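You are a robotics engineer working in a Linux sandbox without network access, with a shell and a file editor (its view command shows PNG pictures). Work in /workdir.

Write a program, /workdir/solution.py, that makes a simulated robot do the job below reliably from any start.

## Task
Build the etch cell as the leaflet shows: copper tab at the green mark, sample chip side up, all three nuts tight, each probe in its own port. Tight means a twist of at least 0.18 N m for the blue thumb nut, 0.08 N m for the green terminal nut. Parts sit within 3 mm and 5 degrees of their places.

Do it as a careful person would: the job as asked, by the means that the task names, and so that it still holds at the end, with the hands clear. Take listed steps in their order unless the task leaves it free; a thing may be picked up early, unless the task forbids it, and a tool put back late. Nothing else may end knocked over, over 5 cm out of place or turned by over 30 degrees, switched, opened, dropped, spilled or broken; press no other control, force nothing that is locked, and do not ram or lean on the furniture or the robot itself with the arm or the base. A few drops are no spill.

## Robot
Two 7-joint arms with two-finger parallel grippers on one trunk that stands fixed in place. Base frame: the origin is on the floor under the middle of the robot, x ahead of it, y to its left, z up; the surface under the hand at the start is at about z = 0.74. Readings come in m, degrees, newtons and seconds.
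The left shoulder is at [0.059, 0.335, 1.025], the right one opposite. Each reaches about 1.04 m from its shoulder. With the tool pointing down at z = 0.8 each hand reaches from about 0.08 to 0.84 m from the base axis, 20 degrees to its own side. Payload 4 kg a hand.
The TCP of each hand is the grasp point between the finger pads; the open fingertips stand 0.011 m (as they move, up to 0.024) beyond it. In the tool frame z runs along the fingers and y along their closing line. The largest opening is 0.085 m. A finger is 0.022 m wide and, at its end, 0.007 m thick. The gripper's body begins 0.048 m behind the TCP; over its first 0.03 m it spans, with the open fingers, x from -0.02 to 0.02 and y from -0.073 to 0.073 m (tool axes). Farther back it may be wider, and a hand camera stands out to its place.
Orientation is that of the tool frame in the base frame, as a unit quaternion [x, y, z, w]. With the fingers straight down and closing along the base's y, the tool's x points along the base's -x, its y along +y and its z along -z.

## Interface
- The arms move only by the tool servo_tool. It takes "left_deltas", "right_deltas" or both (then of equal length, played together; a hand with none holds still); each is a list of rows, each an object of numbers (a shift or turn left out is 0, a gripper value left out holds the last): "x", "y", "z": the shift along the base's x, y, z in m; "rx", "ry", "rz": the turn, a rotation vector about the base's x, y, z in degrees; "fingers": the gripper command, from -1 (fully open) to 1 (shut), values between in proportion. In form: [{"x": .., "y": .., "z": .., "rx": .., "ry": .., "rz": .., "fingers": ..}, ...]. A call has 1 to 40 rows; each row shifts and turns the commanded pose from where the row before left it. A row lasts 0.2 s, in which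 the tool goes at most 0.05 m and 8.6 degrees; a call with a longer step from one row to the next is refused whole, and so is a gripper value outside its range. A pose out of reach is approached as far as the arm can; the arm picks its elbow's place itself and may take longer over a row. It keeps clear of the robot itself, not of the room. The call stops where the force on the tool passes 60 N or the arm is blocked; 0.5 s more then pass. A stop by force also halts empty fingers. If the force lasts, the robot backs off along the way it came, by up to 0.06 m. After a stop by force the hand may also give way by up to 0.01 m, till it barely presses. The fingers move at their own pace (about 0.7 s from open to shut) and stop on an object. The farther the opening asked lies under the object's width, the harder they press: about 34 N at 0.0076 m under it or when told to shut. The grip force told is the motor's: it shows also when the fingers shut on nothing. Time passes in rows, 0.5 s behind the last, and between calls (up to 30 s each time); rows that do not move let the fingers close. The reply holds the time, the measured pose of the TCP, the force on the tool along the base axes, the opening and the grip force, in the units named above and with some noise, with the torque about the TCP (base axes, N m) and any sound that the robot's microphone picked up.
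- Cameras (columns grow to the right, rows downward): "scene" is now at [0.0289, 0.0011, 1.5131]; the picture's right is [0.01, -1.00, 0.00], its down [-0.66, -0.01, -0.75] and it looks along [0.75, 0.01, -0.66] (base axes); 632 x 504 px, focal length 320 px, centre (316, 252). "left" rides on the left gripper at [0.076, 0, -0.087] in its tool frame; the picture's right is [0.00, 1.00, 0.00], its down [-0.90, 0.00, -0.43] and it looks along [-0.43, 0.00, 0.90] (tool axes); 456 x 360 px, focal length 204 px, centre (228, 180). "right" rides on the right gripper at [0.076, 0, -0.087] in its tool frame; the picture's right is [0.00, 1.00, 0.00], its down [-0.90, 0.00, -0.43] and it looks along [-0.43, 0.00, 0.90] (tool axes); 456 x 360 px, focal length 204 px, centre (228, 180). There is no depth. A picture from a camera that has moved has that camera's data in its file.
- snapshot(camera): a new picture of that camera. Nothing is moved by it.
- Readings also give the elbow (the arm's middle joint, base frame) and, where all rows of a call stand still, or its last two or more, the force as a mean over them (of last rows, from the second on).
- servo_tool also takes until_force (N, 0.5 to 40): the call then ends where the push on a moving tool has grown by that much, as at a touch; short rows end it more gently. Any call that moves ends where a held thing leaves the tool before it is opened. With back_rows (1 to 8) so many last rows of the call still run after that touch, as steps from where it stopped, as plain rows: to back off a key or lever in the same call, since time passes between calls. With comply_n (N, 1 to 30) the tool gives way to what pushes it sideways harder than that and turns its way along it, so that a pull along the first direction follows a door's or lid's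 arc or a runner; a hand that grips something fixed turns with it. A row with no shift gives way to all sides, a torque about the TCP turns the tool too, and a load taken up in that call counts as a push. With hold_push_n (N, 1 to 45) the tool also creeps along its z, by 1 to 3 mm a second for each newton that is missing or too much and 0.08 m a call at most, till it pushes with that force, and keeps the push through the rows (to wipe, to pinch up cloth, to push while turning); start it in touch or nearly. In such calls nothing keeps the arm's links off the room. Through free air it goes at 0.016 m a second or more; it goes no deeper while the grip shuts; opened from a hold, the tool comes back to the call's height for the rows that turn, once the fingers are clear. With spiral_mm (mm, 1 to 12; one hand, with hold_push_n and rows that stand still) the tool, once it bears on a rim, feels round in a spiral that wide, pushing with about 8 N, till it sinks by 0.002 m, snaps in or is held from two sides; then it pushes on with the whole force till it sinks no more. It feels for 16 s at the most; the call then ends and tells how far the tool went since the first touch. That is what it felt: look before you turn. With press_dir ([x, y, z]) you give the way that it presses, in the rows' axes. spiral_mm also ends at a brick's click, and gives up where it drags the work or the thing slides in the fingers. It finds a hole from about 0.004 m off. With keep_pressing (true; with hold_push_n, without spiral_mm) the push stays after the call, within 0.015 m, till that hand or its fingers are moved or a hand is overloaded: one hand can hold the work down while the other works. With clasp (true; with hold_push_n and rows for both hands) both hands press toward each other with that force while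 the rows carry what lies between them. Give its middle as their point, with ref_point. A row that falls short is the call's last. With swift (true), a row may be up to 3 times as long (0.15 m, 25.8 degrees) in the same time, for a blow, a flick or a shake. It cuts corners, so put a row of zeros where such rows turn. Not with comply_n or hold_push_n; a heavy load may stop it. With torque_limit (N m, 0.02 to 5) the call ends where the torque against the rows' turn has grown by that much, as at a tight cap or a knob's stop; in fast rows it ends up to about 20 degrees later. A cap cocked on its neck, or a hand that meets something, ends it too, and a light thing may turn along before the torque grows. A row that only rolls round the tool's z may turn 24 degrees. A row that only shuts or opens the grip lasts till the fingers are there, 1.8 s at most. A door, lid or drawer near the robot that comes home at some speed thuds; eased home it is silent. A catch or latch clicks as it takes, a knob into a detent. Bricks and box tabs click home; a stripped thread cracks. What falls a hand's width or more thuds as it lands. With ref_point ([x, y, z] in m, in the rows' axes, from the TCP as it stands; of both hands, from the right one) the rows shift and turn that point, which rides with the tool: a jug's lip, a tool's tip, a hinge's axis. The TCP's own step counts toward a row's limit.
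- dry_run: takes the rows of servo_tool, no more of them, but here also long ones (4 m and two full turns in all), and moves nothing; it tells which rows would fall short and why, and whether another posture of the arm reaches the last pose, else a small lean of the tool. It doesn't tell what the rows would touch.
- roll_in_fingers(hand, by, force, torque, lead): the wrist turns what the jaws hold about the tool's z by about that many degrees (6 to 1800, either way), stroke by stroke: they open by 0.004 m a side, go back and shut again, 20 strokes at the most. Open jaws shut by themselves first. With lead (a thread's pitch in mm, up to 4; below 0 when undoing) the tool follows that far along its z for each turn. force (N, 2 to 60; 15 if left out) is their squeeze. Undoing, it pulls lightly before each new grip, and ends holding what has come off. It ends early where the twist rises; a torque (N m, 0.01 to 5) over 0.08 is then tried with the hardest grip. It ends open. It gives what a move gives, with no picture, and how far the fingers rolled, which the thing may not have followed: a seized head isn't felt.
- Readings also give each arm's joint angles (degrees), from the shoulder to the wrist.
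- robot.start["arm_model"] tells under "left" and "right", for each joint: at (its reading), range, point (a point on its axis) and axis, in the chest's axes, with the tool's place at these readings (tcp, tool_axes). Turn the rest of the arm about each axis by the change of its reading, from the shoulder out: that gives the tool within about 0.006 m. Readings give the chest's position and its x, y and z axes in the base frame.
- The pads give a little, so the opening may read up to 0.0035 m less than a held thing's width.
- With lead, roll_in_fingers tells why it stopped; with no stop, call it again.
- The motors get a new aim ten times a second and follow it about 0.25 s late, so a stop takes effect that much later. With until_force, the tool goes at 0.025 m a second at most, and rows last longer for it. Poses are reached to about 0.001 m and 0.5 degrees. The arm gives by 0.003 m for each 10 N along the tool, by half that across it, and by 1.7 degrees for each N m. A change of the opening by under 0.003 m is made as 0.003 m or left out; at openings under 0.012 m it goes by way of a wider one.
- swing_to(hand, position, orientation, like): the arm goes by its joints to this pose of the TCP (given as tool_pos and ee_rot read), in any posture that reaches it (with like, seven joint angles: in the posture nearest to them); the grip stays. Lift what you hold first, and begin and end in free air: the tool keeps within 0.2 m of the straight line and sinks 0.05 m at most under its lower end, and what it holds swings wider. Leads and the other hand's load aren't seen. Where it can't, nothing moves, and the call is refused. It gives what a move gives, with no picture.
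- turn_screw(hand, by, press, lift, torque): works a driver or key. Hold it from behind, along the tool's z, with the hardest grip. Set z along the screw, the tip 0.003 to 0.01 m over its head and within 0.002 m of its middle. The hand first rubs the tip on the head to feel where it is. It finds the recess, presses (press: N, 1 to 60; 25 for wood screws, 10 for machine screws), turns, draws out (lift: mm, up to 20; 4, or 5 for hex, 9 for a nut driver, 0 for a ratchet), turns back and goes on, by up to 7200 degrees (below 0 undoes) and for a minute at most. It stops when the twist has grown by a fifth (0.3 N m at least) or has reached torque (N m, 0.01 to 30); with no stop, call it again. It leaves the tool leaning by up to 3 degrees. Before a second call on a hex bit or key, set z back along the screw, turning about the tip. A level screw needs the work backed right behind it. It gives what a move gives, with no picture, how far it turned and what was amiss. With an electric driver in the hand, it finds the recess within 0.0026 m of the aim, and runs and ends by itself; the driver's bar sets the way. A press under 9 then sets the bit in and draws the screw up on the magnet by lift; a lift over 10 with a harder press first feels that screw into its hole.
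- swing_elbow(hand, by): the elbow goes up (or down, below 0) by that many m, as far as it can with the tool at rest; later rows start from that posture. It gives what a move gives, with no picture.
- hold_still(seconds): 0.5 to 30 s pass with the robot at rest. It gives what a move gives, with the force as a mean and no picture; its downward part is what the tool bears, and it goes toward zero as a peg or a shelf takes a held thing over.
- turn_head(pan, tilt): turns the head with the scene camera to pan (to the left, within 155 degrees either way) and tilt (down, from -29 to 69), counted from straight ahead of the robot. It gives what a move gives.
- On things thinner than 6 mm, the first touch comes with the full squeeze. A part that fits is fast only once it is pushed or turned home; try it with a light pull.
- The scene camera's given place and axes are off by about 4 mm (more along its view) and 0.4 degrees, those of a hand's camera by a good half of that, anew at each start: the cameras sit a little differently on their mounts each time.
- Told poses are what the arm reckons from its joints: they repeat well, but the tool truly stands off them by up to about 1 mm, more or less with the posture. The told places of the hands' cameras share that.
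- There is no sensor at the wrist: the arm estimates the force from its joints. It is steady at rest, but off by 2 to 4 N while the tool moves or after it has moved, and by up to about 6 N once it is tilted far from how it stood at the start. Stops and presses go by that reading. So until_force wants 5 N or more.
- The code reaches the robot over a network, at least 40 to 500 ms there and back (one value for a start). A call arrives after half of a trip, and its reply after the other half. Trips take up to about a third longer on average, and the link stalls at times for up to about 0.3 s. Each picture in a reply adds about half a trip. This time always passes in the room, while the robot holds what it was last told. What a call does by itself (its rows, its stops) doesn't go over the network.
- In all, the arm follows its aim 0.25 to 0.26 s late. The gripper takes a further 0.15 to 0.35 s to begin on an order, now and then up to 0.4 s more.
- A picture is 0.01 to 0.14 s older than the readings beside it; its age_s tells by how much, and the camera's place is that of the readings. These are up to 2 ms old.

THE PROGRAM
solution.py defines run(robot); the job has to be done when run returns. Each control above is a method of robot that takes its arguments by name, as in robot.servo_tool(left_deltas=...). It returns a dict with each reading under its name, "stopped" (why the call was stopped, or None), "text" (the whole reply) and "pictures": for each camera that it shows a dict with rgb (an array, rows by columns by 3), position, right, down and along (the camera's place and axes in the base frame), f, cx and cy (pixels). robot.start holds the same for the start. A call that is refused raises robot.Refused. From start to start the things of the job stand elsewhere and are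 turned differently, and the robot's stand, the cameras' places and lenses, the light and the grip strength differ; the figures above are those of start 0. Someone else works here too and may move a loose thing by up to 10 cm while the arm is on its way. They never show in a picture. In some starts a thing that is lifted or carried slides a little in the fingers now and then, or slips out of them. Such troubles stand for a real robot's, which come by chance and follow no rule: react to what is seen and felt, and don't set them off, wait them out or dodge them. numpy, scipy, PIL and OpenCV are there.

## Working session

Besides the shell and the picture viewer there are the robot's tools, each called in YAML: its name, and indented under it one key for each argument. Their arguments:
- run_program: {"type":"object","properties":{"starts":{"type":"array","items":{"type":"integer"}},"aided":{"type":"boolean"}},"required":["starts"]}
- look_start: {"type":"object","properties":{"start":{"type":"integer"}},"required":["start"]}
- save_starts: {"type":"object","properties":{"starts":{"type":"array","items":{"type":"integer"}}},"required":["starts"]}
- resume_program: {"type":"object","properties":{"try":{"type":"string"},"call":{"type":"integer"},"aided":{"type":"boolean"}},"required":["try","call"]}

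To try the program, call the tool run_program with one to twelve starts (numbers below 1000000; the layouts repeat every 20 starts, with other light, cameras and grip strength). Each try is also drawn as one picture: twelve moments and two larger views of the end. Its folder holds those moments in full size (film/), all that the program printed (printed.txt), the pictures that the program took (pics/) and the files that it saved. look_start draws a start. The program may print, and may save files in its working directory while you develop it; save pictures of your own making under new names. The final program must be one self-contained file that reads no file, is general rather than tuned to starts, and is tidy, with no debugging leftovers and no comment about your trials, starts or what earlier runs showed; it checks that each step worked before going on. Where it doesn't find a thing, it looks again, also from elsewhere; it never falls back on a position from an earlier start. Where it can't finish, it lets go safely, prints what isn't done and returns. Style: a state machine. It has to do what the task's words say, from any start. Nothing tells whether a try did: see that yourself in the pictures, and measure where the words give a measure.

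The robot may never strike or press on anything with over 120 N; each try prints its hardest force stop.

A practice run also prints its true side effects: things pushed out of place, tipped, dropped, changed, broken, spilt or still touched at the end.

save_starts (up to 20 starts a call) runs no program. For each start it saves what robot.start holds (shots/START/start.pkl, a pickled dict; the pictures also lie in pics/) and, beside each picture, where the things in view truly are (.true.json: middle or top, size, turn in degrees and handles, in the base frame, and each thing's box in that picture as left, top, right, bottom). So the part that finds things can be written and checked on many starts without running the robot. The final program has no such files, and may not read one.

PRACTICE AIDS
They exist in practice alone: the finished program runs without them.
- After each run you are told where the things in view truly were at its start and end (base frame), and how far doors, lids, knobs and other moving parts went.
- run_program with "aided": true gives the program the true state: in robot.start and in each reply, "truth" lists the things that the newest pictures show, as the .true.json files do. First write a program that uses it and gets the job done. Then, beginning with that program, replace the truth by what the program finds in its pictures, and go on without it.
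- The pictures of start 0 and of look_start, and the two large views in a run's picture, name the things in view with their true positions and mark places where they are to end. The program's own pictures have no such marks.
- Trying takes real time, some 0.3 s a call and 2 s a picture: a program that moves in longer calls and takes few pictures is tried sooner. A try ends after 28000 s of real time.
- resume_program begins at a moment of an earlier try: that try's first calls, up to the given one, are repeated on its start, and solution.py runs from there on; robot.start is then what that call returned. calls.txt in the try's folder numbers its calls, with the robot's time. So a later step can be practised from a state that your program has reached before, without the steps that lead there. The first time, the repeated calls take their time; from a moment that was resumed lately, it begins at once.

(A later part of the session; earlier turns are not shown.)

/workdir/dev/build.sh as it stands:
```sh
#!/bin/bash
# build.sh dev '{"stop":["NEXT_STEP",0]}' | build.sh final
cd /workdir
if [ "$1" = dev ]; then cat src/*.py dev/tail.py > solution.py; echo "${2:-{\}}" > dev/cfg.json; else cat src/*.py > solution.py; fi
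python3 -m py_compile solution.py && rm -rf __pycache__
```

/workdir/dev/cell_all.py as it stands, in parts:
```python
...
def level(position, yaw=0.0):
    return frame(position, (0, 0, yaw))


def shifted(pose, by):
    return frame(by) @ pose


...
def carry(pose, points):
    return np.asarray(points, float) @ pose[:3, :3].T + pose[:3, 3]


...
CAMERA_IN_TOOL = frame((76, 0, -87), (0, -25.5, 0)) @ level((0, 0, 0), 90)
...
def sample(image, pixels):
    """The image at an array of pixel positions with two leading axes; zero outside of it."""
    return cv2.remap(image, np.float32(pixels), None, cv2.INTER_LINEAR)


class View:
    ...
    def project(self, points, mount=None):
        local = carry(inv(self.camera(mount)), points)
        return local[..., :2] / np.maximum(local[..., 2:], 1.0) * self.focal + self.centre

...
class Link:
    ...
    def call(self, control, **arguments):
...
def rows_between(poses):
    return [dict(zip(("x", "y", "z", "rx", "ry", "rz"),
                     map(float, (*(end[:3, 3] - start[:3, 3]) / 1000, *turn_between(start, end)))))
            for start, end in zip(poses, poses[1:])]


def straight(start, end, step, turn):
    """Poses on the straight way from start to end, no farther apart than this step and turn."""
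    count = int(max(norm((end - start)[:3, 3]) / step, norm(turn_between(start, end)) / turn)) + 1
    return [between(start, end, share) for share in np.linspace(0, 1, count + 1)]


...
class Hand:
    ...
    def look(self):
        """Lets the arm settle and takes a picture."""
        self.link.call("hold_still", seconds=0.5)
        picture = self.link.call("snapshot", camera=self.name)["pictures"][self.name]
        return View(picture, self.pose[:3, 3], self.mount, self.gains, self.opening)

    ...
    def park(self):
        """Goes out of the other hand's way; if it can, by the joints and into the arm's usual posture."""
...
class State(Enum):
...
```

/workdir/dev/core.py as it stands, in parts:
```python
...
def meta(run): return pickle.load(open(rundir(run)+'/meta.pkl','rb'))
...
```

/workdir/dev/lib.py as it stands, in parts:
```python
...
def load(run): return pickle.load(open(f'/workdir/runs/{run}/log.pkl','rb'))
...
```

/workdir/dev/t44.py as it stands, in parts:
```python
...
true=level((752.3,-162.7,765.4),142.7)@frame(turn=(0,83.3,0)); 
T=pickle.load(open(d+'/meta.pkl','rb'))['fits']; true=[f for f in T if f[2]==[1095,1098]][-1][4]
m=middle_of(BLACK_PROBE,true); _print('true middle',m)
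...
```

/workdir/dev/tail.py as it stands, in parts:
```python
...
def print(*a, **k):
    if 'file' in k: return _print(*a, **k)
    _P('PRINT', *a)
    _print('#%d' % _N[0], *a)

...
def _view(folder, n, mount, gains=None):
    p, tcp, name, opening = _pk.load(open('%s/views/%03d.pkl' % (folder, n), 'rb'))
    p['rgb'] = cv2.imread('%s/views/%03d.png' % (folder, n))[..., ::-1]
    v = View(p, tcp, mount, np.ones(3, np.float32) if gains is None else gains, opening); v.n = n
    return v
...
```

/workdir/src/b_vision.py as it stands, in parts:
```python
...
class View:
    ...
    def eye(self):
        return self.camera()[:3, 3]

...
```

```bash
cd /workdir; cat src/b_vision.py | head -420
```

```text
# ---------------------------------------------------------------------------------------------
# Pictures
# ---------------------------------------------------------------------------------------------

def to_hsv(rgb):
    return cv2.cvtColor(np.float32(rgb).reshape(-1, 1, 3) / 255, cv2.COLOR_RGB2HSV).reshape(rgb.shape)


def sample(image, pixels):
    """The image at an array of pixel positions with two leading axes; zero outside of it."""
    return cv2.remap(image, np.float32(pixels), None, cv2.INTER_LINEAR)


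class View:
    """A hand camera's picture. It shares the camera's calibration, `mount` and `gains`, with its hand."""

    def __init__(self, picture, tcp, mount, gains, opening):
        self.raw = cv2.GaussianBlur(np.float32(picture["rgb"]), (0, 0), 0.6)
        self.focal = picture["f"]
        self.centre = np.array([picture["cx"], picture["cy"]]) - 0.5
        axes = np.array([picture["right"], picture["down"], picture["along"]]).T
        self.tool = frame(tcp, Rotation.from_matrix(axes @ CAMERA_IN_TOOL[:3, :3].T).as_rotvec(degrees=True))
        self.told = self.tool @ CAMERA_IN_TOOL
        self.mount, self.gains = mount, gains
        self.balance()
        self.free = np.zeros(self.rgb.shape[:2], np.float32)
        self.free[2:-2, 2:-2] = 1
        for hull in gripper_hulls(opening):
            corners = cv2.convexHull(np.int32(np.round(self.project(carry(self.tool, hull)))))
            cv2.fillConvexPoly(self.free, corners, 0)
        self.free = cv2.erode(self.free, np.ones((3, 3), np.uint8))

    def balance(self):
        """Takes the camera's colour cast out of the picture, as far as it is known by now."""
        self.rgb, self.masks = np.minimum(self.raw * self.gains, 255), {}

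    def camera(self, mount=None):
        mount = self.mount if mount is None else mount
        return self.told @ frame(mount[:3], mount[3:])

    @property
    def eye(self):
        return self.camera()[:3, 3]

    def project(self, points, mount=None):
        local = carry(inv(self.camera(mount)), points)
        return local[..., :2] / np.maximum(local[..., 2:], 1.0) * self.focal + self.centre

    def on_plane(self, pixel, z):
        ray = self.camera()[:3, :3] @ np.append((pixel - self.centre) / self.focal, 1)
        return self.eye + ray * (z - self.eye[2]) / min(ray[2], -1e-6)

    def scale(self, point):
        """Pixels per millimetre at a point."""
        return self.focal / max(carry(inv(self.camera()), point)[2], 1.0)

    def shows(self, pixels):
        return sample(self.free, pixels[None])[0] > 0.99

    def colours(self, points):
        """The HSV colours at those of the points that are in view."""
        pixels = self.project(points)
        seen = self.shows(pixels)
        return to_hsv(sample(self.rgb, pixels[None])[0])[seen]

    def mask(self, colour):
        if colour not in self.masks:
            self.masks[colour] = np.uint8((colour.match(to_hsv(self.rgb)) > 0.5) & (self.free > 0))
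        return self.masks[colour]

    def trace(self, pixels, normals, span, colour=None, inset=0.0):
        """Finds an edge along each outward normal: its offset, and whether there is a clear one.

        An edge counts for more if it has the colour on its inner side, behind a wall that is inset pixels wide.
        """
        steps = np.arange(-span - 2.5, span + 1.01, 0.5)
        along = normals[:, ::-1] * (1, -1)
        lines = pixels[:, None] + steps[:, None] * normals[:, None]
        profile = sum(sample(self.rgb, lines + k * along[:, None]) for k in (-1, 0, 1)) / 3
        slope = norm(profile[:, 4:] - profile[:, 2:-2], axis=2)
        offsets = steps[3:-1]
        before, peak, after = slope[:, :-2], slope[:, 1:-1], slope[:, 2:]
        merit = np.sqrt(peak) * (peak >= before) * (peak > after) * np.exp(-0.5 * (offsets[1:-1] / span) ** 2)
        if colour is not None:
            inside = sample(self.rgb, lines[:, :-6] - (inset * normals.T).T[:, None])
            merit *= 0.35 + 0.65 * colour.match(to_hsv(inside))
        rows, best = np.arange(len(pixels)), merit.argmax(axis=1)
        before, peak, after = before[rows, best], peak[rows, best], after[rows, best]
        offset = offsets[1:-1][best] + 0.25 * np.clip((after - before) / np.maximum(2 * peak - before - after, 1e-3), -1, 1)
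        return offset, (merit[rows, best] > 0) & (peak > 5)


def solve(residuals, start, centre, sigma, rounds=3, trust=1.0):
    """Robust least squares on residuals in units of their noise, with a normal prior on the unknowns.

    trust, under 1, allows for residuals that are not independent of each other.
    """
    x = np.array(start, float)
    free = np.flatnonzero(sigma)
    for _ in range(rounds):
        r = residuals(x)
        jacobian = np.array([(residuals(x + 0.01 * np.eye(len(x))[i]) - r) / 0.01 for i in free]).T
        weighted = trust * jacobian.T / (1 + (r / 1.5) ** 2)
        prior = np.asarray(sigma, float)[free] ** -2
        x[free] -= np.linalg.solve(weighted @ jacobian + np.diag(prior), weighted @ r + prior * (x - centre)[free])
    return x


@dataclass
class Fit:
    pose: np.ndarray
    quality: float


def best_of(fits):
    return max(fits, key=lambda fit: fit.quality)


# ---------------------------------------------------------------------------------------------
# Fitting parts to the edges in the pictures
# ---------------------------------------------------------------------------------------------

@lru_cache(maxsize=None)
def edge_samples(kind):
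    """Points on the slab's edges, their outward normals, the depth of the wall under each and whether its foot shows."""
    samples = []
    for outline in kind.outlines:
        for start, end in zip(np.array(outline.path[:-1], float), np.array(outline.path[1:], float)):
            length = norm(end - start)
            way = (end - start) / length
            samples += [((*(start + s * way), outline.z), (way[1], -way[0], 0), outline.depth, outline.footed)
                        for s in np.linspace(2.5, length - 2.5, int(length / (3 if length < 60 else 5)))]
    for x, radius, z, depth in kind.holes:
        samples += [(way * radius + (x, 0, z), -way, depth, False) for way in circle(1, 0, 12)]
    return tuple(map(np.array, zip(*samples)))


def hidden(eye, points, thing, margin):
    """Whether the thing's boxes, grown by a margin, stand between the eye and each point."""
    to_local = inv(thing.pose)
    start = carry(to_local, points)
    way = carry(to_local, eye) - start
    way[np.abs(way) < 1e-6] = 1e-6
    result = np.zeros(len(points), bool)
    for box in thing.kind.boxes:
        corners = box.corners()
        times = (np.array([corners[0] - margin, corners[6] + margin])[:, None] - start) / way
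        result |= np.maximum(times.min(axis=0).max(axis=1), 0) < np.minimum(times.max(axis=0).min(axis=1), 1)
    return result


def screened(eye, points, things, margin):
    """Whether any of the things hides each point."""
    return np.any([np.zeros(len(points), bool), *(hidden(eye, points, thing, margin) for thing in things)], axis=0)


def image_normals(view, points, outward, along):
    pixels = view.project(points)
    tangent = view.project(points + 0.5 * along) - pixels
    normals = tangent[:, ::-1] * (1, -1) / np.maximum(norm(tangent, axis=1, keepdims=True), 1e-9)
    sign = np.sign(np.sum(normals * (view.project(points + 0.5 * outward) - pixels), axis=1))
    return pixels, normals * sign[:, None]


@dataclass
class Edges:
    """Model points, and the picture's edges that were matched to them."""
    view: View
    points: np.ndarray
    pixels: np.ndarray
    normals: np.ndarray
    noise: np.ndarray
    sought: int

    def misses(self, pose, mount=None):
        return np.sum((self.view.project(carry(pose, self.points), mount) - self.pixels) * self.normals, axis=1)


def slab_edges(kind, pose, view, span, others=()):
    """The slab's silhouette, and the top edges over walls that show wide enough to tell both apart."""
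    tops, normals, depths, footed = edge_samples(kind)
    feet, outward = tops - depths[:, None] * UP, normals @ pose[:3, :3].T
    pixels, across = image_normals(view, carry(pose, tops), outward, np.cross(pose[:3, 2], outward))
    wall = np.sum((view.project(carry(pose, feet)) - pixels) * across, axis=1)
    at_foot = footed & (wall > 0)
    at_top = ~at_foot | (wall > 2 * span)
    local, outward = np.vstack([tops[at_top], feet[at_foot]]), np.vstack([outward[at_top], outward[at_foot]])
    noise = 0.12 * span + np.append(0.3 * np.clip(wall[at_top], 0, 2.5), 0.15 * np.clip(wall[at_foot], 0, 1.5))

    points = carry(pose, local)
    pixels, across = image_normals(view, points, outward, np.cross(pose[:3, 2], outward))
    seen = view.shows(pixels) & view.shows(pixels + 2 * across) & view.shows(pixels - 2 * across)
    seen &= ~hidden(view.eye, points, Thing(kind, pose), -0.3) & ~screened(view.eye, points, others, 2.0)
    offset, clear = view.trace(pixels, across, span, kind.colour, np.append(0 * wall[at_top], wall[at_foot]))
    use = seen & clear
    return Edges(view, local[use], (pixels + offset[:, None] * across)[use], across[use], noise[use], int(seen.sum()))


def filled_in(corners, spacing):
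    """The corners of a polygon, and points on its longer sides."""
    return np.vstack([np.linspace(start, end, int(norm(end - start) / spacing) + 2)[:-1]
                      for start, end in zip(corners, np.roll(corners, -1, axis=0))])


def round_edges(kind, pose, view, span, others=()):
    """The silhouette of a round part, as far as nothing hides it: its rims' outer arcs and the sides of a shaft."""
    rims = [np.vstack([circle(diameter / 2, z, int(20 + 1.5 * diameter)) for z in ends]) for diameter, *ends in kind.drums]
    shapes = [np.float32(view.project(carry(pose, rim))) for rim in rims]
    parts = [(np.zeros((0, 3)), np.zeros((0, 2)), np.zeros((0, 2)), np.zeros(0, bool), np.zeros(0, bool))]
    for (diameter, bottom, top), rim, shape in zip(kind.drums, rims, shapes):
        corners = np.flatnonzero(~screened(view.eye, carry(pose, rim), others, -1.5))
        if len(corners) < 3 or diameter < 4:
            continue
        local = rim[corners[cv2.convexHull(shape[corners], returnPoints=False)[:, 0]]]
        if top - bottom > 4 * diameter:
            local = filled_in(local, 4)
        pixels = np.float32(view.project(carry(pose, local)))
        tangents = np.roll(pixels, -1, axis=0) - np.roll(pixels, 1, axis=0)
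        across = tangents[:, ::-1] * (1, -1) / np.maximum(norm(tangents, axis=1, keepdims=True), 1e-6)
        seen = view.shows(pixels) & view.shows(pixels + 2 * across)
        for other in shapes:
            if other is not shape:
                seen &= cover(pixels, other, 1.5, 0.1) < 0.5
        offset, clear = view.trace(pixels, across, span, kind.colour if diameter == kind.width else None)
        parts.append((local, pixels + offset[:, None] * across, across, seen, seen & clear))
    local, pixels, across, seen, use = map(np.concatenate, zip(*parts))
    return Edges(view, local[use], pixels[use], across[use], np.full(use.sum(), 0.3 + 0.12 * span), int(seen.sum()))


def face_points(kind):
    """Points on the slab's top faces, a little inside their edges."""
    points, normals, *_ = edge_samples(kind)
    return points - 3 * normals


def face_match(kind, pose, views, others=()):
    """The share of the slab's top that has its colour."""
    colours = []
    for view in views:
        points = carry(pose, face_points(kind))
        seen = ~hidden(view.eye, points, Thing(kind, pose), -0.3) & ~screened(view.eye, points, others, 1.0)
        if seen.any():
            colours.append(view.colours(points[seen]))
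    colours = np.vstack(colours) if colours else np.zeros((0, 3))
    if len(colours) < 10:
        return 0.0
    return float(surface_match(kind, colours).mean())


def surface_match(kind, hsv):
    match = kind.colour.match(hsv)
    if kind is COPPER:      # glare bleaches the bare metal
        match = np.maximum(match, 0.6 * Colour(value=(0.93, 2)).match(hsv))
    return match


NARROW, WIDE = (3, 2, 2), (7, 5, 3, 2, 2)       # how many pixels far edges are sought, round by round


def fit_edges(kind, guess, views, sigma, spans=WIDE, others=(), axes=None, known=False):
    """Fits the pose to the edges. sigma tells how well the guess is known, in the given axes or the part's own.

    Unless it is known what part this is, its colour has to suit too.
    """
    axes = guess if axes is None else axes
    slab = isinstance(kind, Slab)

    def pose_at(v):
        return axes @ frame(v[:3], v[3:]) @ inv(axes) @ guess

    x = np.zeros(6)
    for span in spans:
        found = [(slab_edges if slab else round_edges)(kind, pose_at(x), view, span, others) for view in views]
        if sum(len(edges.points) for edges in found) < (20 if slab else 8):
            return Fit(guess, 0.0)
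        x = solve(lambda v: np.concatenate([e.misses(pose_at(v)) / e.noise for e in found]),
                  x, np.zeros(6), sigma, trust=1.0 if slab else 0.3)
    pose = pose_at(x)
    close = sum(np.sum(np.abs(edges.misses(pose)) < 0.7 + edges.noise) for edges in found)
    share = close / sum(edges.sought for edges in found)
    colour = face_match(kind, pose, views, others) / 0.5 if slab else round_match(kind, pose, views) / 0.4
    return Fit(pose, share * (1.0 if known else min(1.0, colour)))


def fit_slab(kind, guess, views, others):
    """Fits a slab that lies flat or leans on something."""
    flat = fit_edges(kind, level(guess[:3, 3], yaw_of(guess)), views, (10, 10, 8, 0, 0, 5), others=others)
    fits = [fit_edges(kind, pose, views, (10, 10, 8, 4, 4, 5), others=others) for pose in (guess, flat.pose)]
    if 0.25 < best_of(fits).quality < 0.75:
        starts = [turned(guess, lean * guess[:3, 1], middle_of(kind, guess)) for lean in (-14, 0, 14)]
        fits += [fit_edges(kind, pose, views, (10, 10, 8, 6, 6, 5), (12, 9, *WIDE), others) for pose in starts]
    fit = best_of(fits)
    return fit if fit.quality > flat.quality + 0.02 or tilt_of(fit.pose) < 5 else flat


def lid_side(pose, views):
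    """Which of its sides the lid at this pose shows."""
    return max(LID_SIDES, key=lambda side: fit_slab(side, pose, views, ()).quality)


WORKSPACE = ((230, -700), (870, 700))


def top_view(kind, views, z, xs, ys):
    """The views blended on a level plane: where they show it, the slab's colour there and the edges' tensor."""
    grid = np.dstack([*np.meshgrid(xs, ys), np.full((len(ys), len(xs)), z)])
    total, weights = 0.0, 0.0
    for view in views:
        pixels = view.project(grid)
        top = sample(view.rgb, pixels)
        weight = cv2.erode(np.float32(sample(view.free, pixels) > 0.99), np.ones((3, 3), np.uint8))
        weight *= np.float32((view.eye[2] - z) / norm(grid - view.eye, axis=2)) ** 10
        along_x, along_y = (cv2.Sobel(top, cv2.CV_32F, *order, scale=0.2) for order in ((1, 0), (0, 1)))
        tensor = [np.sum(a * b, axis=2) for a, b in ((along_x, along_x), (along_x, along_y), (along_y, along_y))]
        total = total + weight * np.float32([surface_match(kind, to_hsv(top)), *tensor])
        weights = weights + weight
    return np.float32(weights > 0), *(total / np.maximum(weights, 1e-12))


def slab_candidates(kind, views, z, count=4):
    """Rough poses of a slab whose underside is near z, by matching its outline in a top view."""
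    cell = 4.0
    outline = kind.outlines[0]
    xs, ys = (np.arange(low - 60, high + 60, cell) for low, high in zip(*WORKSPACE))
    valid, match, xx, xy, yy = top_view(kind, views, z + outline.z, xs, ys)
    local, normals, *_ = edge_samples(kind)
    on_outline = (local[:, 2] == outline.z) & (np.abs(normals).max(axis=1) == 1)
    local, normals = local[on_outline], normals[on_outline]
    inside = local - (3 if kind is BODY else 8) * normals
    half = int(np.abs(local[:, :2]).max() * 1.45 / cell) + 2

    def mean_over(image, points, yaw):
        kernel = np.zeros((2 * half + 1,) * 2, np.float32)
        cells = np.int32(np.round(carry(level((0, 0, 0), yaw), points)[:, :2] / cell)) + half
        np.add.at(kernel, (cells[:, 1], cells[:, 0]), 1 / len(points))
        seen, total = (cv2.filter2D(a, -1, kernel, borderType=cv2.BORDER_CONSTANT) for a in (valid, image * valid))
        return (total / np.maximum(seen, 0.6)).clip(0)

    best, best_yaw = np.zeros(valid.shape), np.zeros(valid.shape)
    for yaw in np.arange(0, 360 // len(kind.turns), 4):
        score = mean_over(match, inside, yaw)
        for axis, power in ((0, 0.4), (1, 0.8)):
            c, s, _ = heading(yaw + 90 * axis)
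            across = (c * c * xx + 2 * c * s * xy + s * s * yy).clip(0)
            edge = np.float32(np.clip((np.sqrt(across) - np.sqrt((xx + yy - across).clip(0))) / 18, 0, 1))
            score = score * mean_over(edge, local[np.abs(normals[:, axis]) == 1], yaw) ** power
        best_yaw[score > best] = yaw
        best = np.maximum(best, score)
    poses = []
    while len(poses) < count and best.max() > 0.15:
        row, column = np.unravel_index(best.argmax(), best.shape)
        poses.append(level((xs[column], ys[row], z), best_yaw[row, column]))
        cv2.circle(best, (int(column), int(row)), int(kind.width / 2 / cell), 0, -1)
    return poses


def in_workspace(point):
    return bool(np.all(point[:2] > WORKSPACE[0]) and np.all(point[:2] < WORKSPACE[1]))


# ---------------------------------------------------------------------------------------------
# Finding round parts by drawing them into the picture
# ---------------------------------------------------------------------------------------------

def patches(view, colour):
    """The middle and the area of each patch of a colour."""
    _, _, stats, middles = cv2.connectedComponentsWithStats(view.mask(colour))
    return [(middle, area) for middle, area in zip(middles[1:], stats[1:, cv2.CC_STAT_AREA]) if area >= 3]


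def cover(pixels, corners, swell, blur):
    """How much of each pixel the convex hull of the corners covers, in a blurred picture."""
    hull = cv2.convexHull(np.float32(corners))[:, 0]
    outward = (np.roll(hull, -1, axis=0) - hull)[:, ::-1] * np.float32((1, -1))
    outward /= np.maximum(norm(outward, axis=1, keepdims=True), 1e-6)
    distance = (outward @ pixels.T - np.sum(outward * hull, axis=1, keepdims=True)).max(axis=0)
    return 0.5 - 0.5 * np.tanh((distance - np.float32(swell)) / np.float32(blur))


class Window:
    """The pixels on and round a part, and the background that they would show without it."""

    def __init__(self, kind, pose, view, blur, others):
        self.view, self.blur = view, np.hypot(1.2 * blur, 1.1)
        eye = carry(inv(pose), view.eye)[2]
        self.shapes = []        # the walls and faces as convex shapes, the farthest first
        for diameter, bottom, top in kind.drums_toward(eye):
            middle = carry(pose, [(0, 0, (bottom + top) / 2)])
            if top < kind.high and screened(view.eye, middle, others, 0)[0]:
                continue
            face = top if 2 * eye > bottom + top else bottom
            self.shapes += [np.vstack([circle(diameter / 2, z) for z in (bottom, top)]), circle(diameter / 2, face)]
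            bore = circle(kind.bore / 2, face)
        if kind.bore:
            self.shapes.append(bore)

        part = np.zeros(view.free.shape, np.uint8)
        for shape in self.shapes:
            cv2.fillConvexPoly(part, cv2.convexHull(np.int32(np.round(view.project(carry(pose, shape))))), 1)
        left, top, width, height = cv2.boundingRect(part)
        left, top = max(left - 16, 0), max(top - 16, 0)
        area = np.s_[top:top + height + 32, left:left + width + 32]
        rgb, free, part = view.rgb[area], view.free[area], part[area]
        part = part | (grown(part, 6) & view.mask(kind.colour)[area])
        outside = free * (1 - grown(part, 2))
        background = sum(share * cv2.GaussianBlur(np.dstack([rgb * outside[..., None], outside]), (0, 0), reach)
                         for share, reach in ((1, 1), (1e-3, 6)))
        background = background[..., :3] / np.maximum(background[..., 3:], 1e-12)
        change = cv2.GaussianBlur((rgb - background) * (free * grown(part, 2))[..., None], (0, 0), blur)
        use = grown(part, int(1.5 + blur)) * free > 0
        if blur > 1.5:
            use[::2] = use[:, ::2] = False
        self.pixels = np.float32(np.argwhere(use)[:, ::-1] + (left, top))
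        self.background = cv2.GaussianBlur(background, (0, 0), blur)[use]
        self.colours = self.background + change[use]

    def misses(self, pose, swell):
        """The picture less the drawn part, whose shapes get the colours and shading that suit best."""
```

```bash
cd /workdir; cat src/e_world.py | sed -n 1,232p; cat dev/mock.py; grep -n "CHIP" src/*.py
```

```text
# ---------------------------------------------------------------------------------------------
# What is where
# ---------------------------------------------------------------------------------------------

# The quality from which a fit is believed. Standing probes show only their heads, and the black one little contrast.
GOOD_SLAB, GOOD_ROUND, GOOD_FALLEN, GOOD_PROBE, GOOD_BLACK_PROBE = 0.72, 0.8, 0.75, 0.65, 0.35


def believed(kind, fit, expected=False):
    """Whether the fit is good enough; less will do where the part was expected."""
    if isinstance(kind, Slab):
        good = GOOD_SLAB
    elif tilt_of(fit.pose) > 50:
        good = GOOD_FALLEN
    else:
        good = GOOD_BLACK_PROBE if kind is BLACK_PROBE else GOOD_PROBE if kind in PROBES else GOOD_ROUND
    return fit.quality > good * (0.75 if expected else 1) and underside(kind, fit.pose) > TABLE_Z - 6


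def inside(point, thing):
    """Whether the point lies well within the thing's outline, and well under its top."""
    x, y, z = carry(inv(thing.pose), point)
    return any(min(box.length / 2 - abs(x - box.x), box.width / 2 - abs(y - box.y), box.top - z) > 7 for box in thing.kind.boxes)


class World:
    def __init__(self):
        self.base, self.plate_tray, self.cell_tray = Thing(BASE), Thing(PLATE_TRAY), Thing(CELL_TRAY)
        self.parts = [Thing(step.kind) for step in STEPS]
        self.refuted = []       # parts that seemed to be somewhere, but were not found there from close by

    def things(self, but=None):
        """All things whose places are known."""
        things = [self.base, self.plate_tray, self.cell_tray, Thing(LEAFLET, self.cell_tray.pose), *self.parts]
        return [thing for thing in things if thing.pose is not None and thing is not but]

    def screens(self, but=None):
        """The things that can hide others."""
        return [thing for thing in self.things(but) if thing.kind is not LEAFLET]

    def top(self, but=None):
        return max((carry(thing.pose, thing.kind.hull())[:, 2].max() for thing in self.screens(but)), default=TABLE_Z)

    def host(self, step):
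        return next(thing for thing in (self.base, *self.parts) if thing.kind.name == step.host.name)

    def seat(self, step, like=None):
        """Where the step's part belongs; of the ways round that it may lie, the one nearest to a given pose."""
        seat = self.host(step).pose @ frame(step.seat)
        if like is None:
            return seat
        if isinstance(step.kind, Round):
            return level(seat[:3, 3], yaw_of(like))
        return max((seat @ level((0, 0, 0), turn) for turn in step.kind.turns), key=lambda pose: pose[:3, 0] @ like[:3, 0])

    def move_base(self, pose):
        for thing in self.parts:
            if thing.seated:
                thing.pose = pose @ inv(self.base.pose) @ thing.pose
        self.base.pose = pose

    # Searching pictures

    def find_base(self, views):
        """Finds the base anywhere, and tells its ends apart by the green mark. Where it was, it may be partly covered."""
        guesses = [(pose, 0.0) for pose in slab_candidates(BASE, views, TABLE_Z)]
        guesses += [(self.base.pose, 0.1)] * (self.base.pose is not None)
        fits = [Fit(fit.pose, fit.quality + credit) for pose, credit in guesses
                for fit in [fit_edges(BASE, pose, views, (10, 10, 3, 0, 0, 5))]]
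        mark = np.array(list(product(np.linspace(-15, 15, 7), (-72, -70), (20,))))
        for fit in sorted(fits, key=lambda f: -f.quality):
            for pose in (fit.pose, fit.pose @ level((0, 0, 0), 180)):
                green = np.concatenate([GREEN.match(view.colours(carry(pose, mark))) for view in views])
                if fit.quality > 0.55 and green.sum() > max(5, 0.3 * len(green)):
                    self.move_base(pose)
                    return True
        return False

    def find_trays(self, views):
        """Finds the trays on either side of the base; their fittings stand at the far end."""
        for pose in reversed(slab_candidates(CELL_TRAY, views, TABLE_Z)):
            tray = self.plate_tray if pose[1, 3] > self.base.pose[1, 3] else self.cell_tray
            fit = fit_edges(tray.kind, pose if pose[0, 1] > 0 else pose @ level((0, 0, 0), 180), views, (10, 10, 0, 0, 0, 5))
            if fit.quality > 0.5:
                tray.pose = fit.pose

    def find_all(self, views):
        """Finds the trays and the loose parts. A probe that wasn't seen is first sought in a free slot of the rack."""
        self.find_trays(views)
        loose = [thing for thing in self.parts if not thing.seated]
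        for thing in loose:
            thing.pose = None
        for thing in sorted(loose, key=lambda thing: (isinstance(thing.kind, Round), thing.kind is not BODY)):
            (self.find_in_slots if thing.kind in PROBES else self.find)(thing, views)
        for thing in loose:
            if thing.kind in PROBES and thing.pose is None:
                thing.pose = next((slot for slot in self.slots() if not self.taken(thing.kind, slot)), None)

    def slots(self):
        """Where a probe may stand: in the rack, or in a port of the lid."""
        rack = [] if self.cell_tray.pose is None else [self.cell_tray.pose @ frame((x, RACK.y, RACK.top - 44)) for x in RACK_X]
        return rack + [self.seat(step) for step in STEPS if step.kind in PROBES and self.host(step).seated]

    def find(self, thing, views):
        """Looks for a loose part anywhere in the pictures; returns whether it was found."""
        kind, thing.pose = thing.kind, None
        if isinstance(kind, Slab):
            return self.find_slab(thing, views)
        if kind in PROBES and self.find_in_slots(thing, views):
            return True
        guesses = (centred_at(kind, point) for z in (755, 790, 850) for point in round_candidates(kind, views, z))
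        guesses = sorted((guess for guess in guesses if not self.taken(kind, guess)), key=lambda guess: self.doubts(kind, guess))
        return self.accept(thing, (self.fit(thing, guess, views) for guess in guesses))

    def find_slab(self, thing, views):
        """Looks for a slab on the table and the trays first, then higher up on the cell."""
        def merit(fit):
            return fit.quality - 0.1 * self.doubts(thing.kind, fit.pose)

        fits = []
        for z in range(12, 100, 20):
            tier = [self.fit(thing, guess, views) for guess in slab_candidates(thing.kind, views, TABLE_Z + z)]
            fits += [fit for fit in tier if self.plausible(thing.kind, fit)]
            if any(merit(fit) > 0.83 for fit in fits):
                break
        return self.accept(thing, sorted(fits, key=merit, reverse=True))

    def doubts(self, kind, pose):
        """How often such a part was sought there in vain."""
        return sum(other.kind is kind and apart(other.pose, pose) < 30 for other in self.refuted)

    def find_in_slots(self, thing, views):
        fits = [self.fit_in_slot(thing, slot, views) for slot in self.slots()]
        return self.accept(thing, sorted(fits, key=lambda fit: -fit.quality))

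    def accept(self, thing, fits):
        """Gives the thing the pose of the first plausible fit; returns whether there was one."""
        thing.pose = next((fit.pose for fit in fits if self.plausible(thing.kind, fit)), None)
        return thing.pose is not None

    def plausible(self, kind, fit):
        afloat = isinstance(kind, Round) and room_among(self.things(), carry(raised(fit.pose, -15), kind.hull())) > 3
        return believed(kind, fit) and in_workspace(fit.pose[:3, 3]) and not afloat and not self.taken(kind, fit.pose)

    def taken(self, kind, pose):
        """Whether a part at this pose would be inside something, or where another part of its sort is."""
        point = middle_of(kind, pose)
        return any(inside(point, thing) for thing in self.things() if isinstance(thing.kind, Slab)) or any(
            isinstance(other.kind, type(kind)) and norm(middle_of(other.kind, other.pose) - point) < 11
            for other in self.parts if other.pose is not None)

    def fit(self, thing, guess, views):
        """Fits a loose part that is within a centimetre of the guess."""
        kind, others = thing.kind, self.screens(but=thing)
        if isinstance(kind, Slab):
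            fit = best_of(fit_slab(side, guess, views, [other for other in others if other.kind is BODY])
                          for side in (LID_SIDES if kind in LID_SIDES else [kind]))
            return Fit(self.rested(kind, fit.pose), fit.quality)
        point = middle_of(kind, guess)
        for slot in self.slots() if kind in PROBES else ():
            if norm((slot[:3, 3] - point)[:2]) < 40 and believed(kind, fit := self.fit_in_slot(thing, slot, views)):
                return fit
        views = nearest_views(views, point, others)
        fit = fit_any_way_up(kind, point, views, others) if views else Fit(guess, 0.0)
        return Fit(self.rested(kind, fit.pose), fit.quality)

    def fit_in_slot(self, thing, slot, views):
        kind, others = thing.kind, [other for other in self.screens() if other.kind not in PROBES]
        views = nearest_views(views, middle_of(kind, slot), others)
        return confirmed(kind, fit_round(kind, slot, views, (3, 3, 0, 0, 0, 0), others), views)

    @staticmethod
    def rested(kind, pose):
        """The pose, set level on the table, a tray's floor or its rails if it is all but there."""
        axis = pose[:3, 2]
        for way, slack in ((UP, 1.5), (-UP, 8), (heading(bearing(axis)), 12)):
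            turn = turn_onto(axis, way)
            if norm(turn) < slack:
                pose = turned(pose, turn, middle_of(kind, pose))
                gap = min((TABLE_Z + floor - underside(kind, pose) for floor in (0, TRAY_FLOOR, RAIL_TOP)), key=abs)
                return raised(pose, gap) if abs(gap) < 3 else pose
        return pose

    # Following the cell

    def sight_cell(self, view, carried=(), doubt=3.0):
        """Measures the base anew, with what is on it; returns whether it was seen. doubt tells how far it may be off."""
        guess, others = at_height(self.base.pose, TABLE_Z), [*self.screens(but=self.base), *carried]
        fit = best_of(fit_edges(BASE, guess, [view], (doubt, doubt, 0.3, 0, 0, doubt / 3), spans, others, known=True)
                      for spans in (NARROW, WIDE)[:1 + (doubt > 1)])
        if believed(BASE, fit):
            self.move_base(fit.pose)
        return believed(BASE, fit)

    def sight_host(self, step, view, carried):
        """Measures where the part that guides this step lies within its play."""
        host = self.host(step)
        if host is not self.base:
            fit = fit_edges(host.kind, host.pose, [view], (0.4, 0.4, 0, 0, 0, 0.3), NARROW,
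                            [*self.screens(but=host), *carried])
            if believed(host.kind, fit):
                host.pose = fit.pose

    def fit_in_seat(self, step, thing, views, height=0.0):
        """The part's fit if it is seen this high over the step's seat; else None."""
        kind, place, others = step.kind, raised(self.seat(step), height), self.screens(but=thing)
        if isinstance(kind, Slab):
            fit = fit_edges(kind, place, views, (1, 1, 3, 1, 2, 1), others=[t for t in others if t.kind in PROBES])
        else:
            fit = fit_edges(FILLED_WINDOW if kind is CHIP else kind, place, views, (1, 1, 3, 3, 3, 0), (4, *NARROW), others)
        there = believed(kind, fit, expected=True) and norm((fit.pose - place)[:3, 3]) < 3 and tilt_of(fit.pose) < 5
        return fit if there else None

    def sight_on_stud(self, step, thing, views):
        """Whether a nut is seen on its stud, screwed down or not."""
        fits = [fit for share in (0, 0.5, 1) if (fit := self.fit_in_seat(step, thing, views, share * step.thread.length))]
        if fits:
            thing.pose = best_of(fits).pose
        return bool(fits)

    def sight_seated(self, step, thing, views):
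        """Whether the part is seen in the step's seat. If so, it takes on the seat's axes, whichever way round it lies."""
        fit, seat = self.fit_in_seat(step, thing, views), self.seat(step)
        if fit is None or step.kind is CHIP and not shows_chip(seat, views):
            return False
        if step.kind is LID and lid_side(raised(seat, 3), views) is OVERTURNED_LID:
            return False
        thing.kind, thing.seated = step.kind, True
        thing.pose = at_height(level(fit.pose[:3, 3], yaw_of(fit.pose)), seat[2, 3])
        return True
import os,glob,sys,json,time
os.environ['OMP_NUM_THREADS']='1'
import __main__
src=''.join(open(f).read() for f in sorted(glob.glob('/workdir/src/*.py')))+open('/workdir/dev/tail.py').read()
open('/workdir/dev/cell_all.py','w').write(src)
G=__main__.__dict__
exec(compile(src,'/workdir/dev/cell_all.py','exec'),G)
G['_LOG']=open('/dev/null','w')
import pickle,numpy as np
np.set_printoptions(precision=2,suppress=True,linewidth=200)
def loadjob(path):
    path=[f for f in glob.glob('/workdir/runs/'+path) if not f.endswith('.r')][0]
    class R: start=pickle.load(open(path+'.r','rb'))
    link=G['Link'](R); job=G['_load'](path,link)
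    G['Hand'].can_follow=lambda s,p:True; G['Job'].use=lambda s,h:setattr(s,'hand',h); job.__dict__={**dict(fumbles=0,drags=0,doubted=None),**job.__dict__}
    return job
G['loadjob']=loadjob
src/a_model.py:293:CHIP = Round("purple chip sample", Colour((240, 300), (0.16, 2), (0.12, 2)), ((28, 0, 1), (29.8, 1, 9)), 11)
src/a_model.py:294:FILLED_WINDOW = Round("chip in its window", CHIP.colour, ((31.4, 0, 10),))
src/a_model.py:341:    Step(CHIP, BEIGE, (0, 0, 0), 10, 0.5, drop=7, lowest_tips=3.8),
src/b_vision.py:604:        middle, rim = (sample(view.rgb, view.project(carry(pose, circle(radius, CHIP.height * (eye[2] > 0))))[None])[0]
src/b_vision.py:607:    return pose if votes > 0 else nudged(CHIP, pose, (0, 0, 0, 180, 0, 0))
src/b_vision.py:612:    return max(round_match(CHIP, pose, [view]) for view in views) > 0.75 and tilt_of(chip_right_way_round(pose, views)) < 90
src/b_vision.py:621:    return Fit(chip_right_way_round(fit.pose, views), fit.quality) if kind is CHIP else fit
src/e_world.py:212:            fit = fit_edges(FILLED_WINDOW if kind is CHIP else kind, place, views, (1, 1, 3, 3, 3, 0), (4, *NARROW), others)
src/e_world.py:226:        if fit is None or step.kind is CHIP and not shows_chip(seat, views):
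```

```bash
cd /workdir; sed -n 1,175p src/c_arm.py | grep -n -E "def |^[A-Z_]+ =" ; sed -n '/def attitude/,/def follow/p' src/c_arm.py | head -70
```

```text
14:    def __init__(self, robot):
18:    def call(self, control, **arguments):
27:WRIST_BACK = 309.5      # from the TCP to the middle of the wrist
28:REACH = 724.0           # from the shoulder to the wrist, with the elbow still a little bent
29:POSTURES = {"left": [0, 45, -45, 70, 35, 75, 50], "right": [-20, 40, -60, 90, 35, 70, 50]}
32:def rows_between(poses):
38:def straight(start, end, step, turn):
44:def fingers_row(opening):
49:    def __init__(self, link, name):
61:    def reading(self, what):
65:    def pose(self):
70:    def opening(self):
73:    def holds(self, width):
76:    def look(self):
84:    def arm(self, pose):
88:    def attitude(self, pose):
94:    def upright(self, position, roll=90.0):
97:    def within_reach(self, pose):
103:    def facing(self, point, distance, roll):
109:    def path(self, start, goal, step):
111:        def place(pose):
121:    def can_follow(self, poses):
131:    def origin(self):
138:    def follow(self, route, **options):
148:    def move(self, *goals, step=45.0):
157:    def travel(self, goal, height, step=45.0):
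163:    def feel(self, goal, step, force=7.0):
167:    def drag(self, shift):
172:    def set_fingers(self, opening):
175:    def stroke(self, start, by, width, thread):
    def attitude(self, pose):
        """The tool's lean as a rotation vector, and its roll: 0 with the camera toward the shoulder."""
        lean = turn_onto(-UP, pose[:3, 2])
        yaw = bearing(-(frame(turn=-lean) @ pose)[:3, 0])
        return lean, (self.side * (yaw - bearing(self.arm(pose))) + 32) % 360 - 32

    def upright(self, position, roll=90.0):
        return tool_pose(position, bearing(position - self.shoulder) + self.side * roll)

    def within_reach(self, pose):
        """The pose, drawn toward the shoulder at its height as far as need be."""
        arm = self.arm(pose)
        excess = norm(arm[:2]) - np.sqrt(max((REACH + 4) ** 2 - arm[2] ** 2, 0))
        return shifted(pose, -max(excess, 0) * heading(bearing(arm)))

    def facing(self, point, distance, roll):
        """The tool pointing down at the point from this far, and leaning outward if the arm is short of it."""
        pose = self.upright(point + distance * UP, roll) @ frame((10, 0, 0))
        lean = np.degrees(min(apart(pose, self.within_reach(pose)) / (distance + WRIST_BACK), 0.3))
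        return self.within_reach(turned(pose, lean * np.cross(heading(bearing(point - self.shoulder)), UP), point))

    def path(self, start, goal, step):
        """Poses from start to goal, eased at both ends, that don't turn the last joint through its stop."""
        def place(pose):
            lean, roll = self.attitude(pose)
            return np.array([*pose[:3, 3], *lean, bearing(self.arm(pose)) + self.side * roll])

        first, change = place(start), place(goal) - place(start)
        count = int(1.5 * max(norm(change[:3]) / step, (norm(change[3:6]) + abs(change[6])) / 8)) + 2
        shares = np.linspace(0, 1, count + 1)[1:]
        places = first + np.outer(shares ** 2 * (3 - 2 * shares), change)
        return [self.within_reach(frame(p[:3], p[3:6]) @ tool_pose((0, 0, 0), p[6])) for p in places]

    def can_follow(self, poses):
        """Asks the robot whether the arm gets through these poses, one after the other."""
        route = [self.pose]
        for pose in poses:
            route += self.path(route[-1], pose, 1000)[::-6][::-1]
        reply = self.link.call("dry_run", **{f"{self.name}_deltas": rows_between(route)[:40]})
        return f"{self.name} hand would fall short" not in reply

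    # Moves

    def origin(self):
        """Where the next move counts from. The arm settles with some scatter, so a small error is only partly made up for."""
        pose = self.pose
        if self.aim is None or norm((self.aim - pose)[:3, 3]) > 2.5:
            return pose
        return between(pose, self.aim, 0.6)

    def follow(self, route, **options):
```

```bash
cd /workdir; sed -n 590,625p src/b_vision.py; cat > dev/p8.py <<'E'
# close-up of the leaflet
def _closeups():
    for h in job.hands: h.park()
    h = job.hands[0]
    low, high = np.array((829, 0, 742.)), np.array((977, 0, 1006.))
    up = (high - low) / norm(high - low); normal = np.array((-up[2], 0, up[0]))
    for y, s in ((-160, 0.76), (150, 0.52)):
        p = low + s * (high - low) + (0, y, 0)
        along = -normal; down = up; right = np.cross(down, along)
        cam = np.eye(4); cam[:3, :3] = np.array([right, down, along]).T; cam[:3, 3] = p + 150 * normal
        down = -up; cam[:3, :3] = np.array([np.cross(down, along), down, along]).T
        tool = cam @ inv(CAMERA_IN_TOOL)
        hand = job.hands[1] if y < 0 else job.hands[0]
        pre = shifted(tool, (-100, 0, 60))
        try:
            r = job.link.call("swing_to", hand=hand.name, position=(pre[:3, 3] / 1000).tolist(), orientation=Rotation.from_matrix(pre[:3, :3]).as_quat().tolist())
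            hand.aim = None; hand.parked = False
            job.link.call("servo_tool", **{hand.name + "_deltas": rows_between(straight(hand.pose, tool, 10, 5))}, until_force=8)
            hand.look()
            job.link.call("servo_tool", **{hand.name + "_deltas": rows_between(straight(hand.pose, pre, 20, 5))})
            hand.park()
        except Trouble as e: print(e)
_closeups(); job.state = State.DONE
E
dev/build.sh dev '{"patch":"/workdir/dev/p8.py"}'
```

```text
def fit_fallen(kind, point, views):
    """Fits a round part that lies on its side, a nut that stands on its head, or a disc that lies flat after all."""
    poses = [centred_at(kind, point, 90, way) for way in range(0, 360, 45)] + [centred_at(kind, point, 180)] * (kind in NUTS)
    fits = [fit_patch(kind, pose, views, (8, 8, 8, 25, 3, 0)) for pose in poses]
    if kind not in NUTS:
        fits.append(fit_patch(kind, centred_at(kind, middle_of(kind, best_of(fits).pose)), views, (8, 8, 8, 0, 0, 0)))
    return best_of(fits)


def chip_right_way_round(pose, views):
    """The sample at this pose or turned over, whichever has its pale chip on the face where the views show it."""
    votes = 0.0
    for view in views:
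        eye = carry(inv(pose), view.eye)
        middle, rim = (sample(view.rgb, view.project(carry(pose, circle(radius, CHIP.height * (eye[2] > 0))))[None])[0]
                       for radius in (2.5, 10.5))
        votes += eye[2] / norm(eye) * np.clip(norm(middle.mean(axis=0) - np.median(rim, axis=0)) - 30, -10, 20)
    return pose if votes > 0 else nudged(CHIP, pose, (0, 0, 0, 180, 0, 0))


def shows_chip(pose, views):
    """Whether the sample lies flat at this upright pose, chip side up."""
    return max(round_match(CHIP, pose, [view]) for view in views) > 0.75 and tilt_of(chip_right_way_round(pose, views)) < 90


def fit_any_way_up(kind, point, views, others=()):
    if kind in PROBES:
        return fit_lying_probe(kind, point, views, others)
    fit = fit_standing(kind, point, views, others)
    if fit.quality < 0.85 or underside(kind, fit.pose) < TABLE_Z - 2.5:
        fit = best_of([fit, fit_fallen(kind, point, views)])
    return Fit(chip_right_way_round(fit.pose, views), fit.quality) if kind is CHIP else fit


def round_candidates(kind, views, z):
    """Points near height z where the views show a patch of the part's colour and size, the surest first."""
```

run_program:
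  starts: [0]
  aided: true

```text
start 0: the program ran to its end; ended at 55 s after 14 calls; force stops 0; side effects: none; picture: runs/043_start0/film.png
truly, at the start (base frame, m): etch cell base middle [0.64, -0.029, 0.779], turned -91.0 degrees; copper contact plate middle [0.571, 0.235, 0.765], turned -90.0 degrees; beige sample plate middle [0.672, 0.235, 0.761], turned -90.0 degrees; purple chip sample middle [0.525, 0.155, 0.753], turned -90.0 degrees; black seal plate middle [0.75, 0.235, 0.758], turned -90.0 degrees; white cell body middle [0.685, -0.295, 0.775], turned -90.0 degrees; orange spacer ring middle [0.597, -0.332, 0.75], turned -105.0 degrees; orange spacer ring middle [0.6, -0.379, 0.75], turned -90.0 degrees; grey cell lid middle [0.595, -0.233, 0.756], turned -90.0 degrees; red counter electrode middle [0.762, -0.317, 0.787], turned -90.0 degrees; blue reference electrode middle [0.762, -0.229, 0.787], turned -90.0 degrees; black heat probe middle [0.762, -0.361, 0.787], turned -90.0 degrees; yellow gas tube middle [0.762, -0.273, 0.787], turned -90.0 degrees; blue thumb nut middle [0.507, -0.273, 0.756], turned 14.0 degrees; blue thumb nut middle [0.535, -0.381, 0.756], turned 90.0 degrees; green terminal nut middle [0.48, 0.326, 0.75], turned -164.0 degrees
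truly, at the end (base frame, m): etch cell base middle [0.64, -0.029, 0.779], turned -91.0 degrees; copper contact plate middle [0.571, 0.235, 0.765], turned -90.0 degrees; beige sample plate middle [0.672, 0.235, 0.761], turned -90.0 degrees; purple chip sample middle [0.525, 0.155, 0.753], turned -90.0 degrees; black seal plate middle [0.75, 0.235, 0.758], turned -90.0 degrees; white cell body middle [0.685, -0.295, 0.775], turned -90.0 degrees; orange spacer ring middle [0.597, -0.332, 0.75], turned -105.0 degrees; orange spacer ring middle [0.6, -0.379, 0.75], turned -90.0 degrees; grey cell lid middle [0.595, -0.233, 0.756], turned -90.0 degrees; red counter electrode middle [0.762, -0.317, 0.787], turned -90.0 degrees; blue reference electrode middle [0.762, -0.229, 0.787], turned -90.0 degrees; black heat probe middle [0.762, -0.361, 0.787], turned -90.0 degrees; yellow gas tube middle [0.762, -0.273, 0.787], turned -90.0 degrees; blue thumb nut middle [0.507, -0.273, 0.756], turned 14.0 degrees; blue thumb nut middle [0.535, -0.381, 0.756], turned 90.0 degrees; green terminal nut middle [0.48, 0.326, 0.75], turned -164.0 degrees
steps done 0 calls 14 real 40 cpu 1 MB 94
```

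```bash
cd /workdir; cp final_039.py solution.py; ls runs/043_start0/views; python3 - <<'E'
from PIL import Image
import glob
fs=sorted(glob.glob('runs/043_start0/views/*.png'))
o=Image.new('RGB',(912*2,720))
for i,f in enumerate(fs): o.paste(Image.open(f).convert('RGB').resize((912,720),Image.BICUBIC),(912*i,0))
o.save('pics/a.png')
E
```

```text
006.pkl
006.png
012.pkl
012.png
```

View /workdir/pics/a.png

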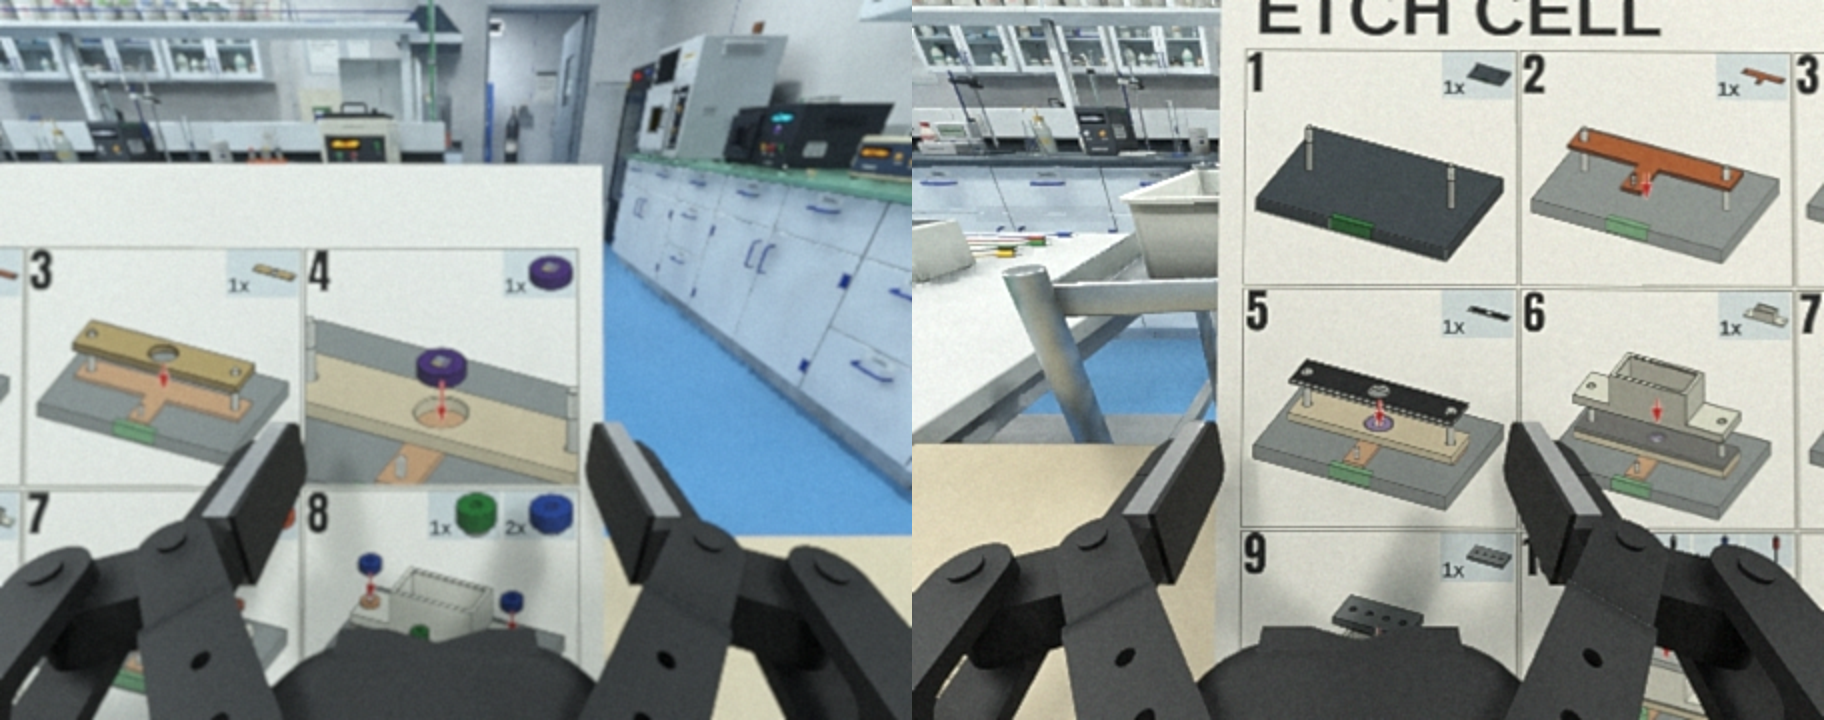

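```bash
cd /workdir/dev; cat > t50.py <<'E'
import mock
from mock import *
import re
# collect chip fits from dev runs: (run, fit name, views, pose)
rows=[]
for d in sorted(glob.glob('/workdir/runs/03[18]_start*')):
    M=pickle.load(open(d+'/meta.pkl','rb'))
    for name,kind,ns,G0,pose,q in M['fits']:
        if kind in('purple chip sample','chip in its window') and q>0.6 and len(ns)<=2:
            rows.append((d,name,kind,ns,pose,q,{n:M['meta'][n][0] for n in ns},M['mounts'],M.get('gains')))
pickle.dump(rows,open('chips.pkl','wb')); print(len(rows))
tiles=[]
g=np.arange(-15,15.01,0.3)
for d,name,kind,ns,pose,q,hs,mounts,gains in rows:
    if not d.endswith(('266','212','250')): continue
    for n in ns:
        v=_view(d,n,mounts[hs[n]],None if gains is None else gains[hs[n]])
        P=level(pose[:3,3],-90)
        grid=np.dstack([*np.meshgrid(g,-g),np.full((len(g),len(g)),9.)])
        t=np.uint8(sample(v.rgb,v.project(carry(P,grid))))[...,::-1].copy()
        cv2.putText(t,'%s %s %d'%(d[-3:],name[0],n),(0,10),0,0.35,(0,0,255)); tiles.append(t)
while len(tiles)%12: tiles.append(0*tiles[0])
cv2.imwrite('../pics/a.png',cv2.resize(np.vstack([np.hstack(tiles[i:i+12]) for i in range(0,len(tiles),12)]),None,fx=1.3,fy=1.3))
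E
python3 t50.py
```

```text
#0 162
```

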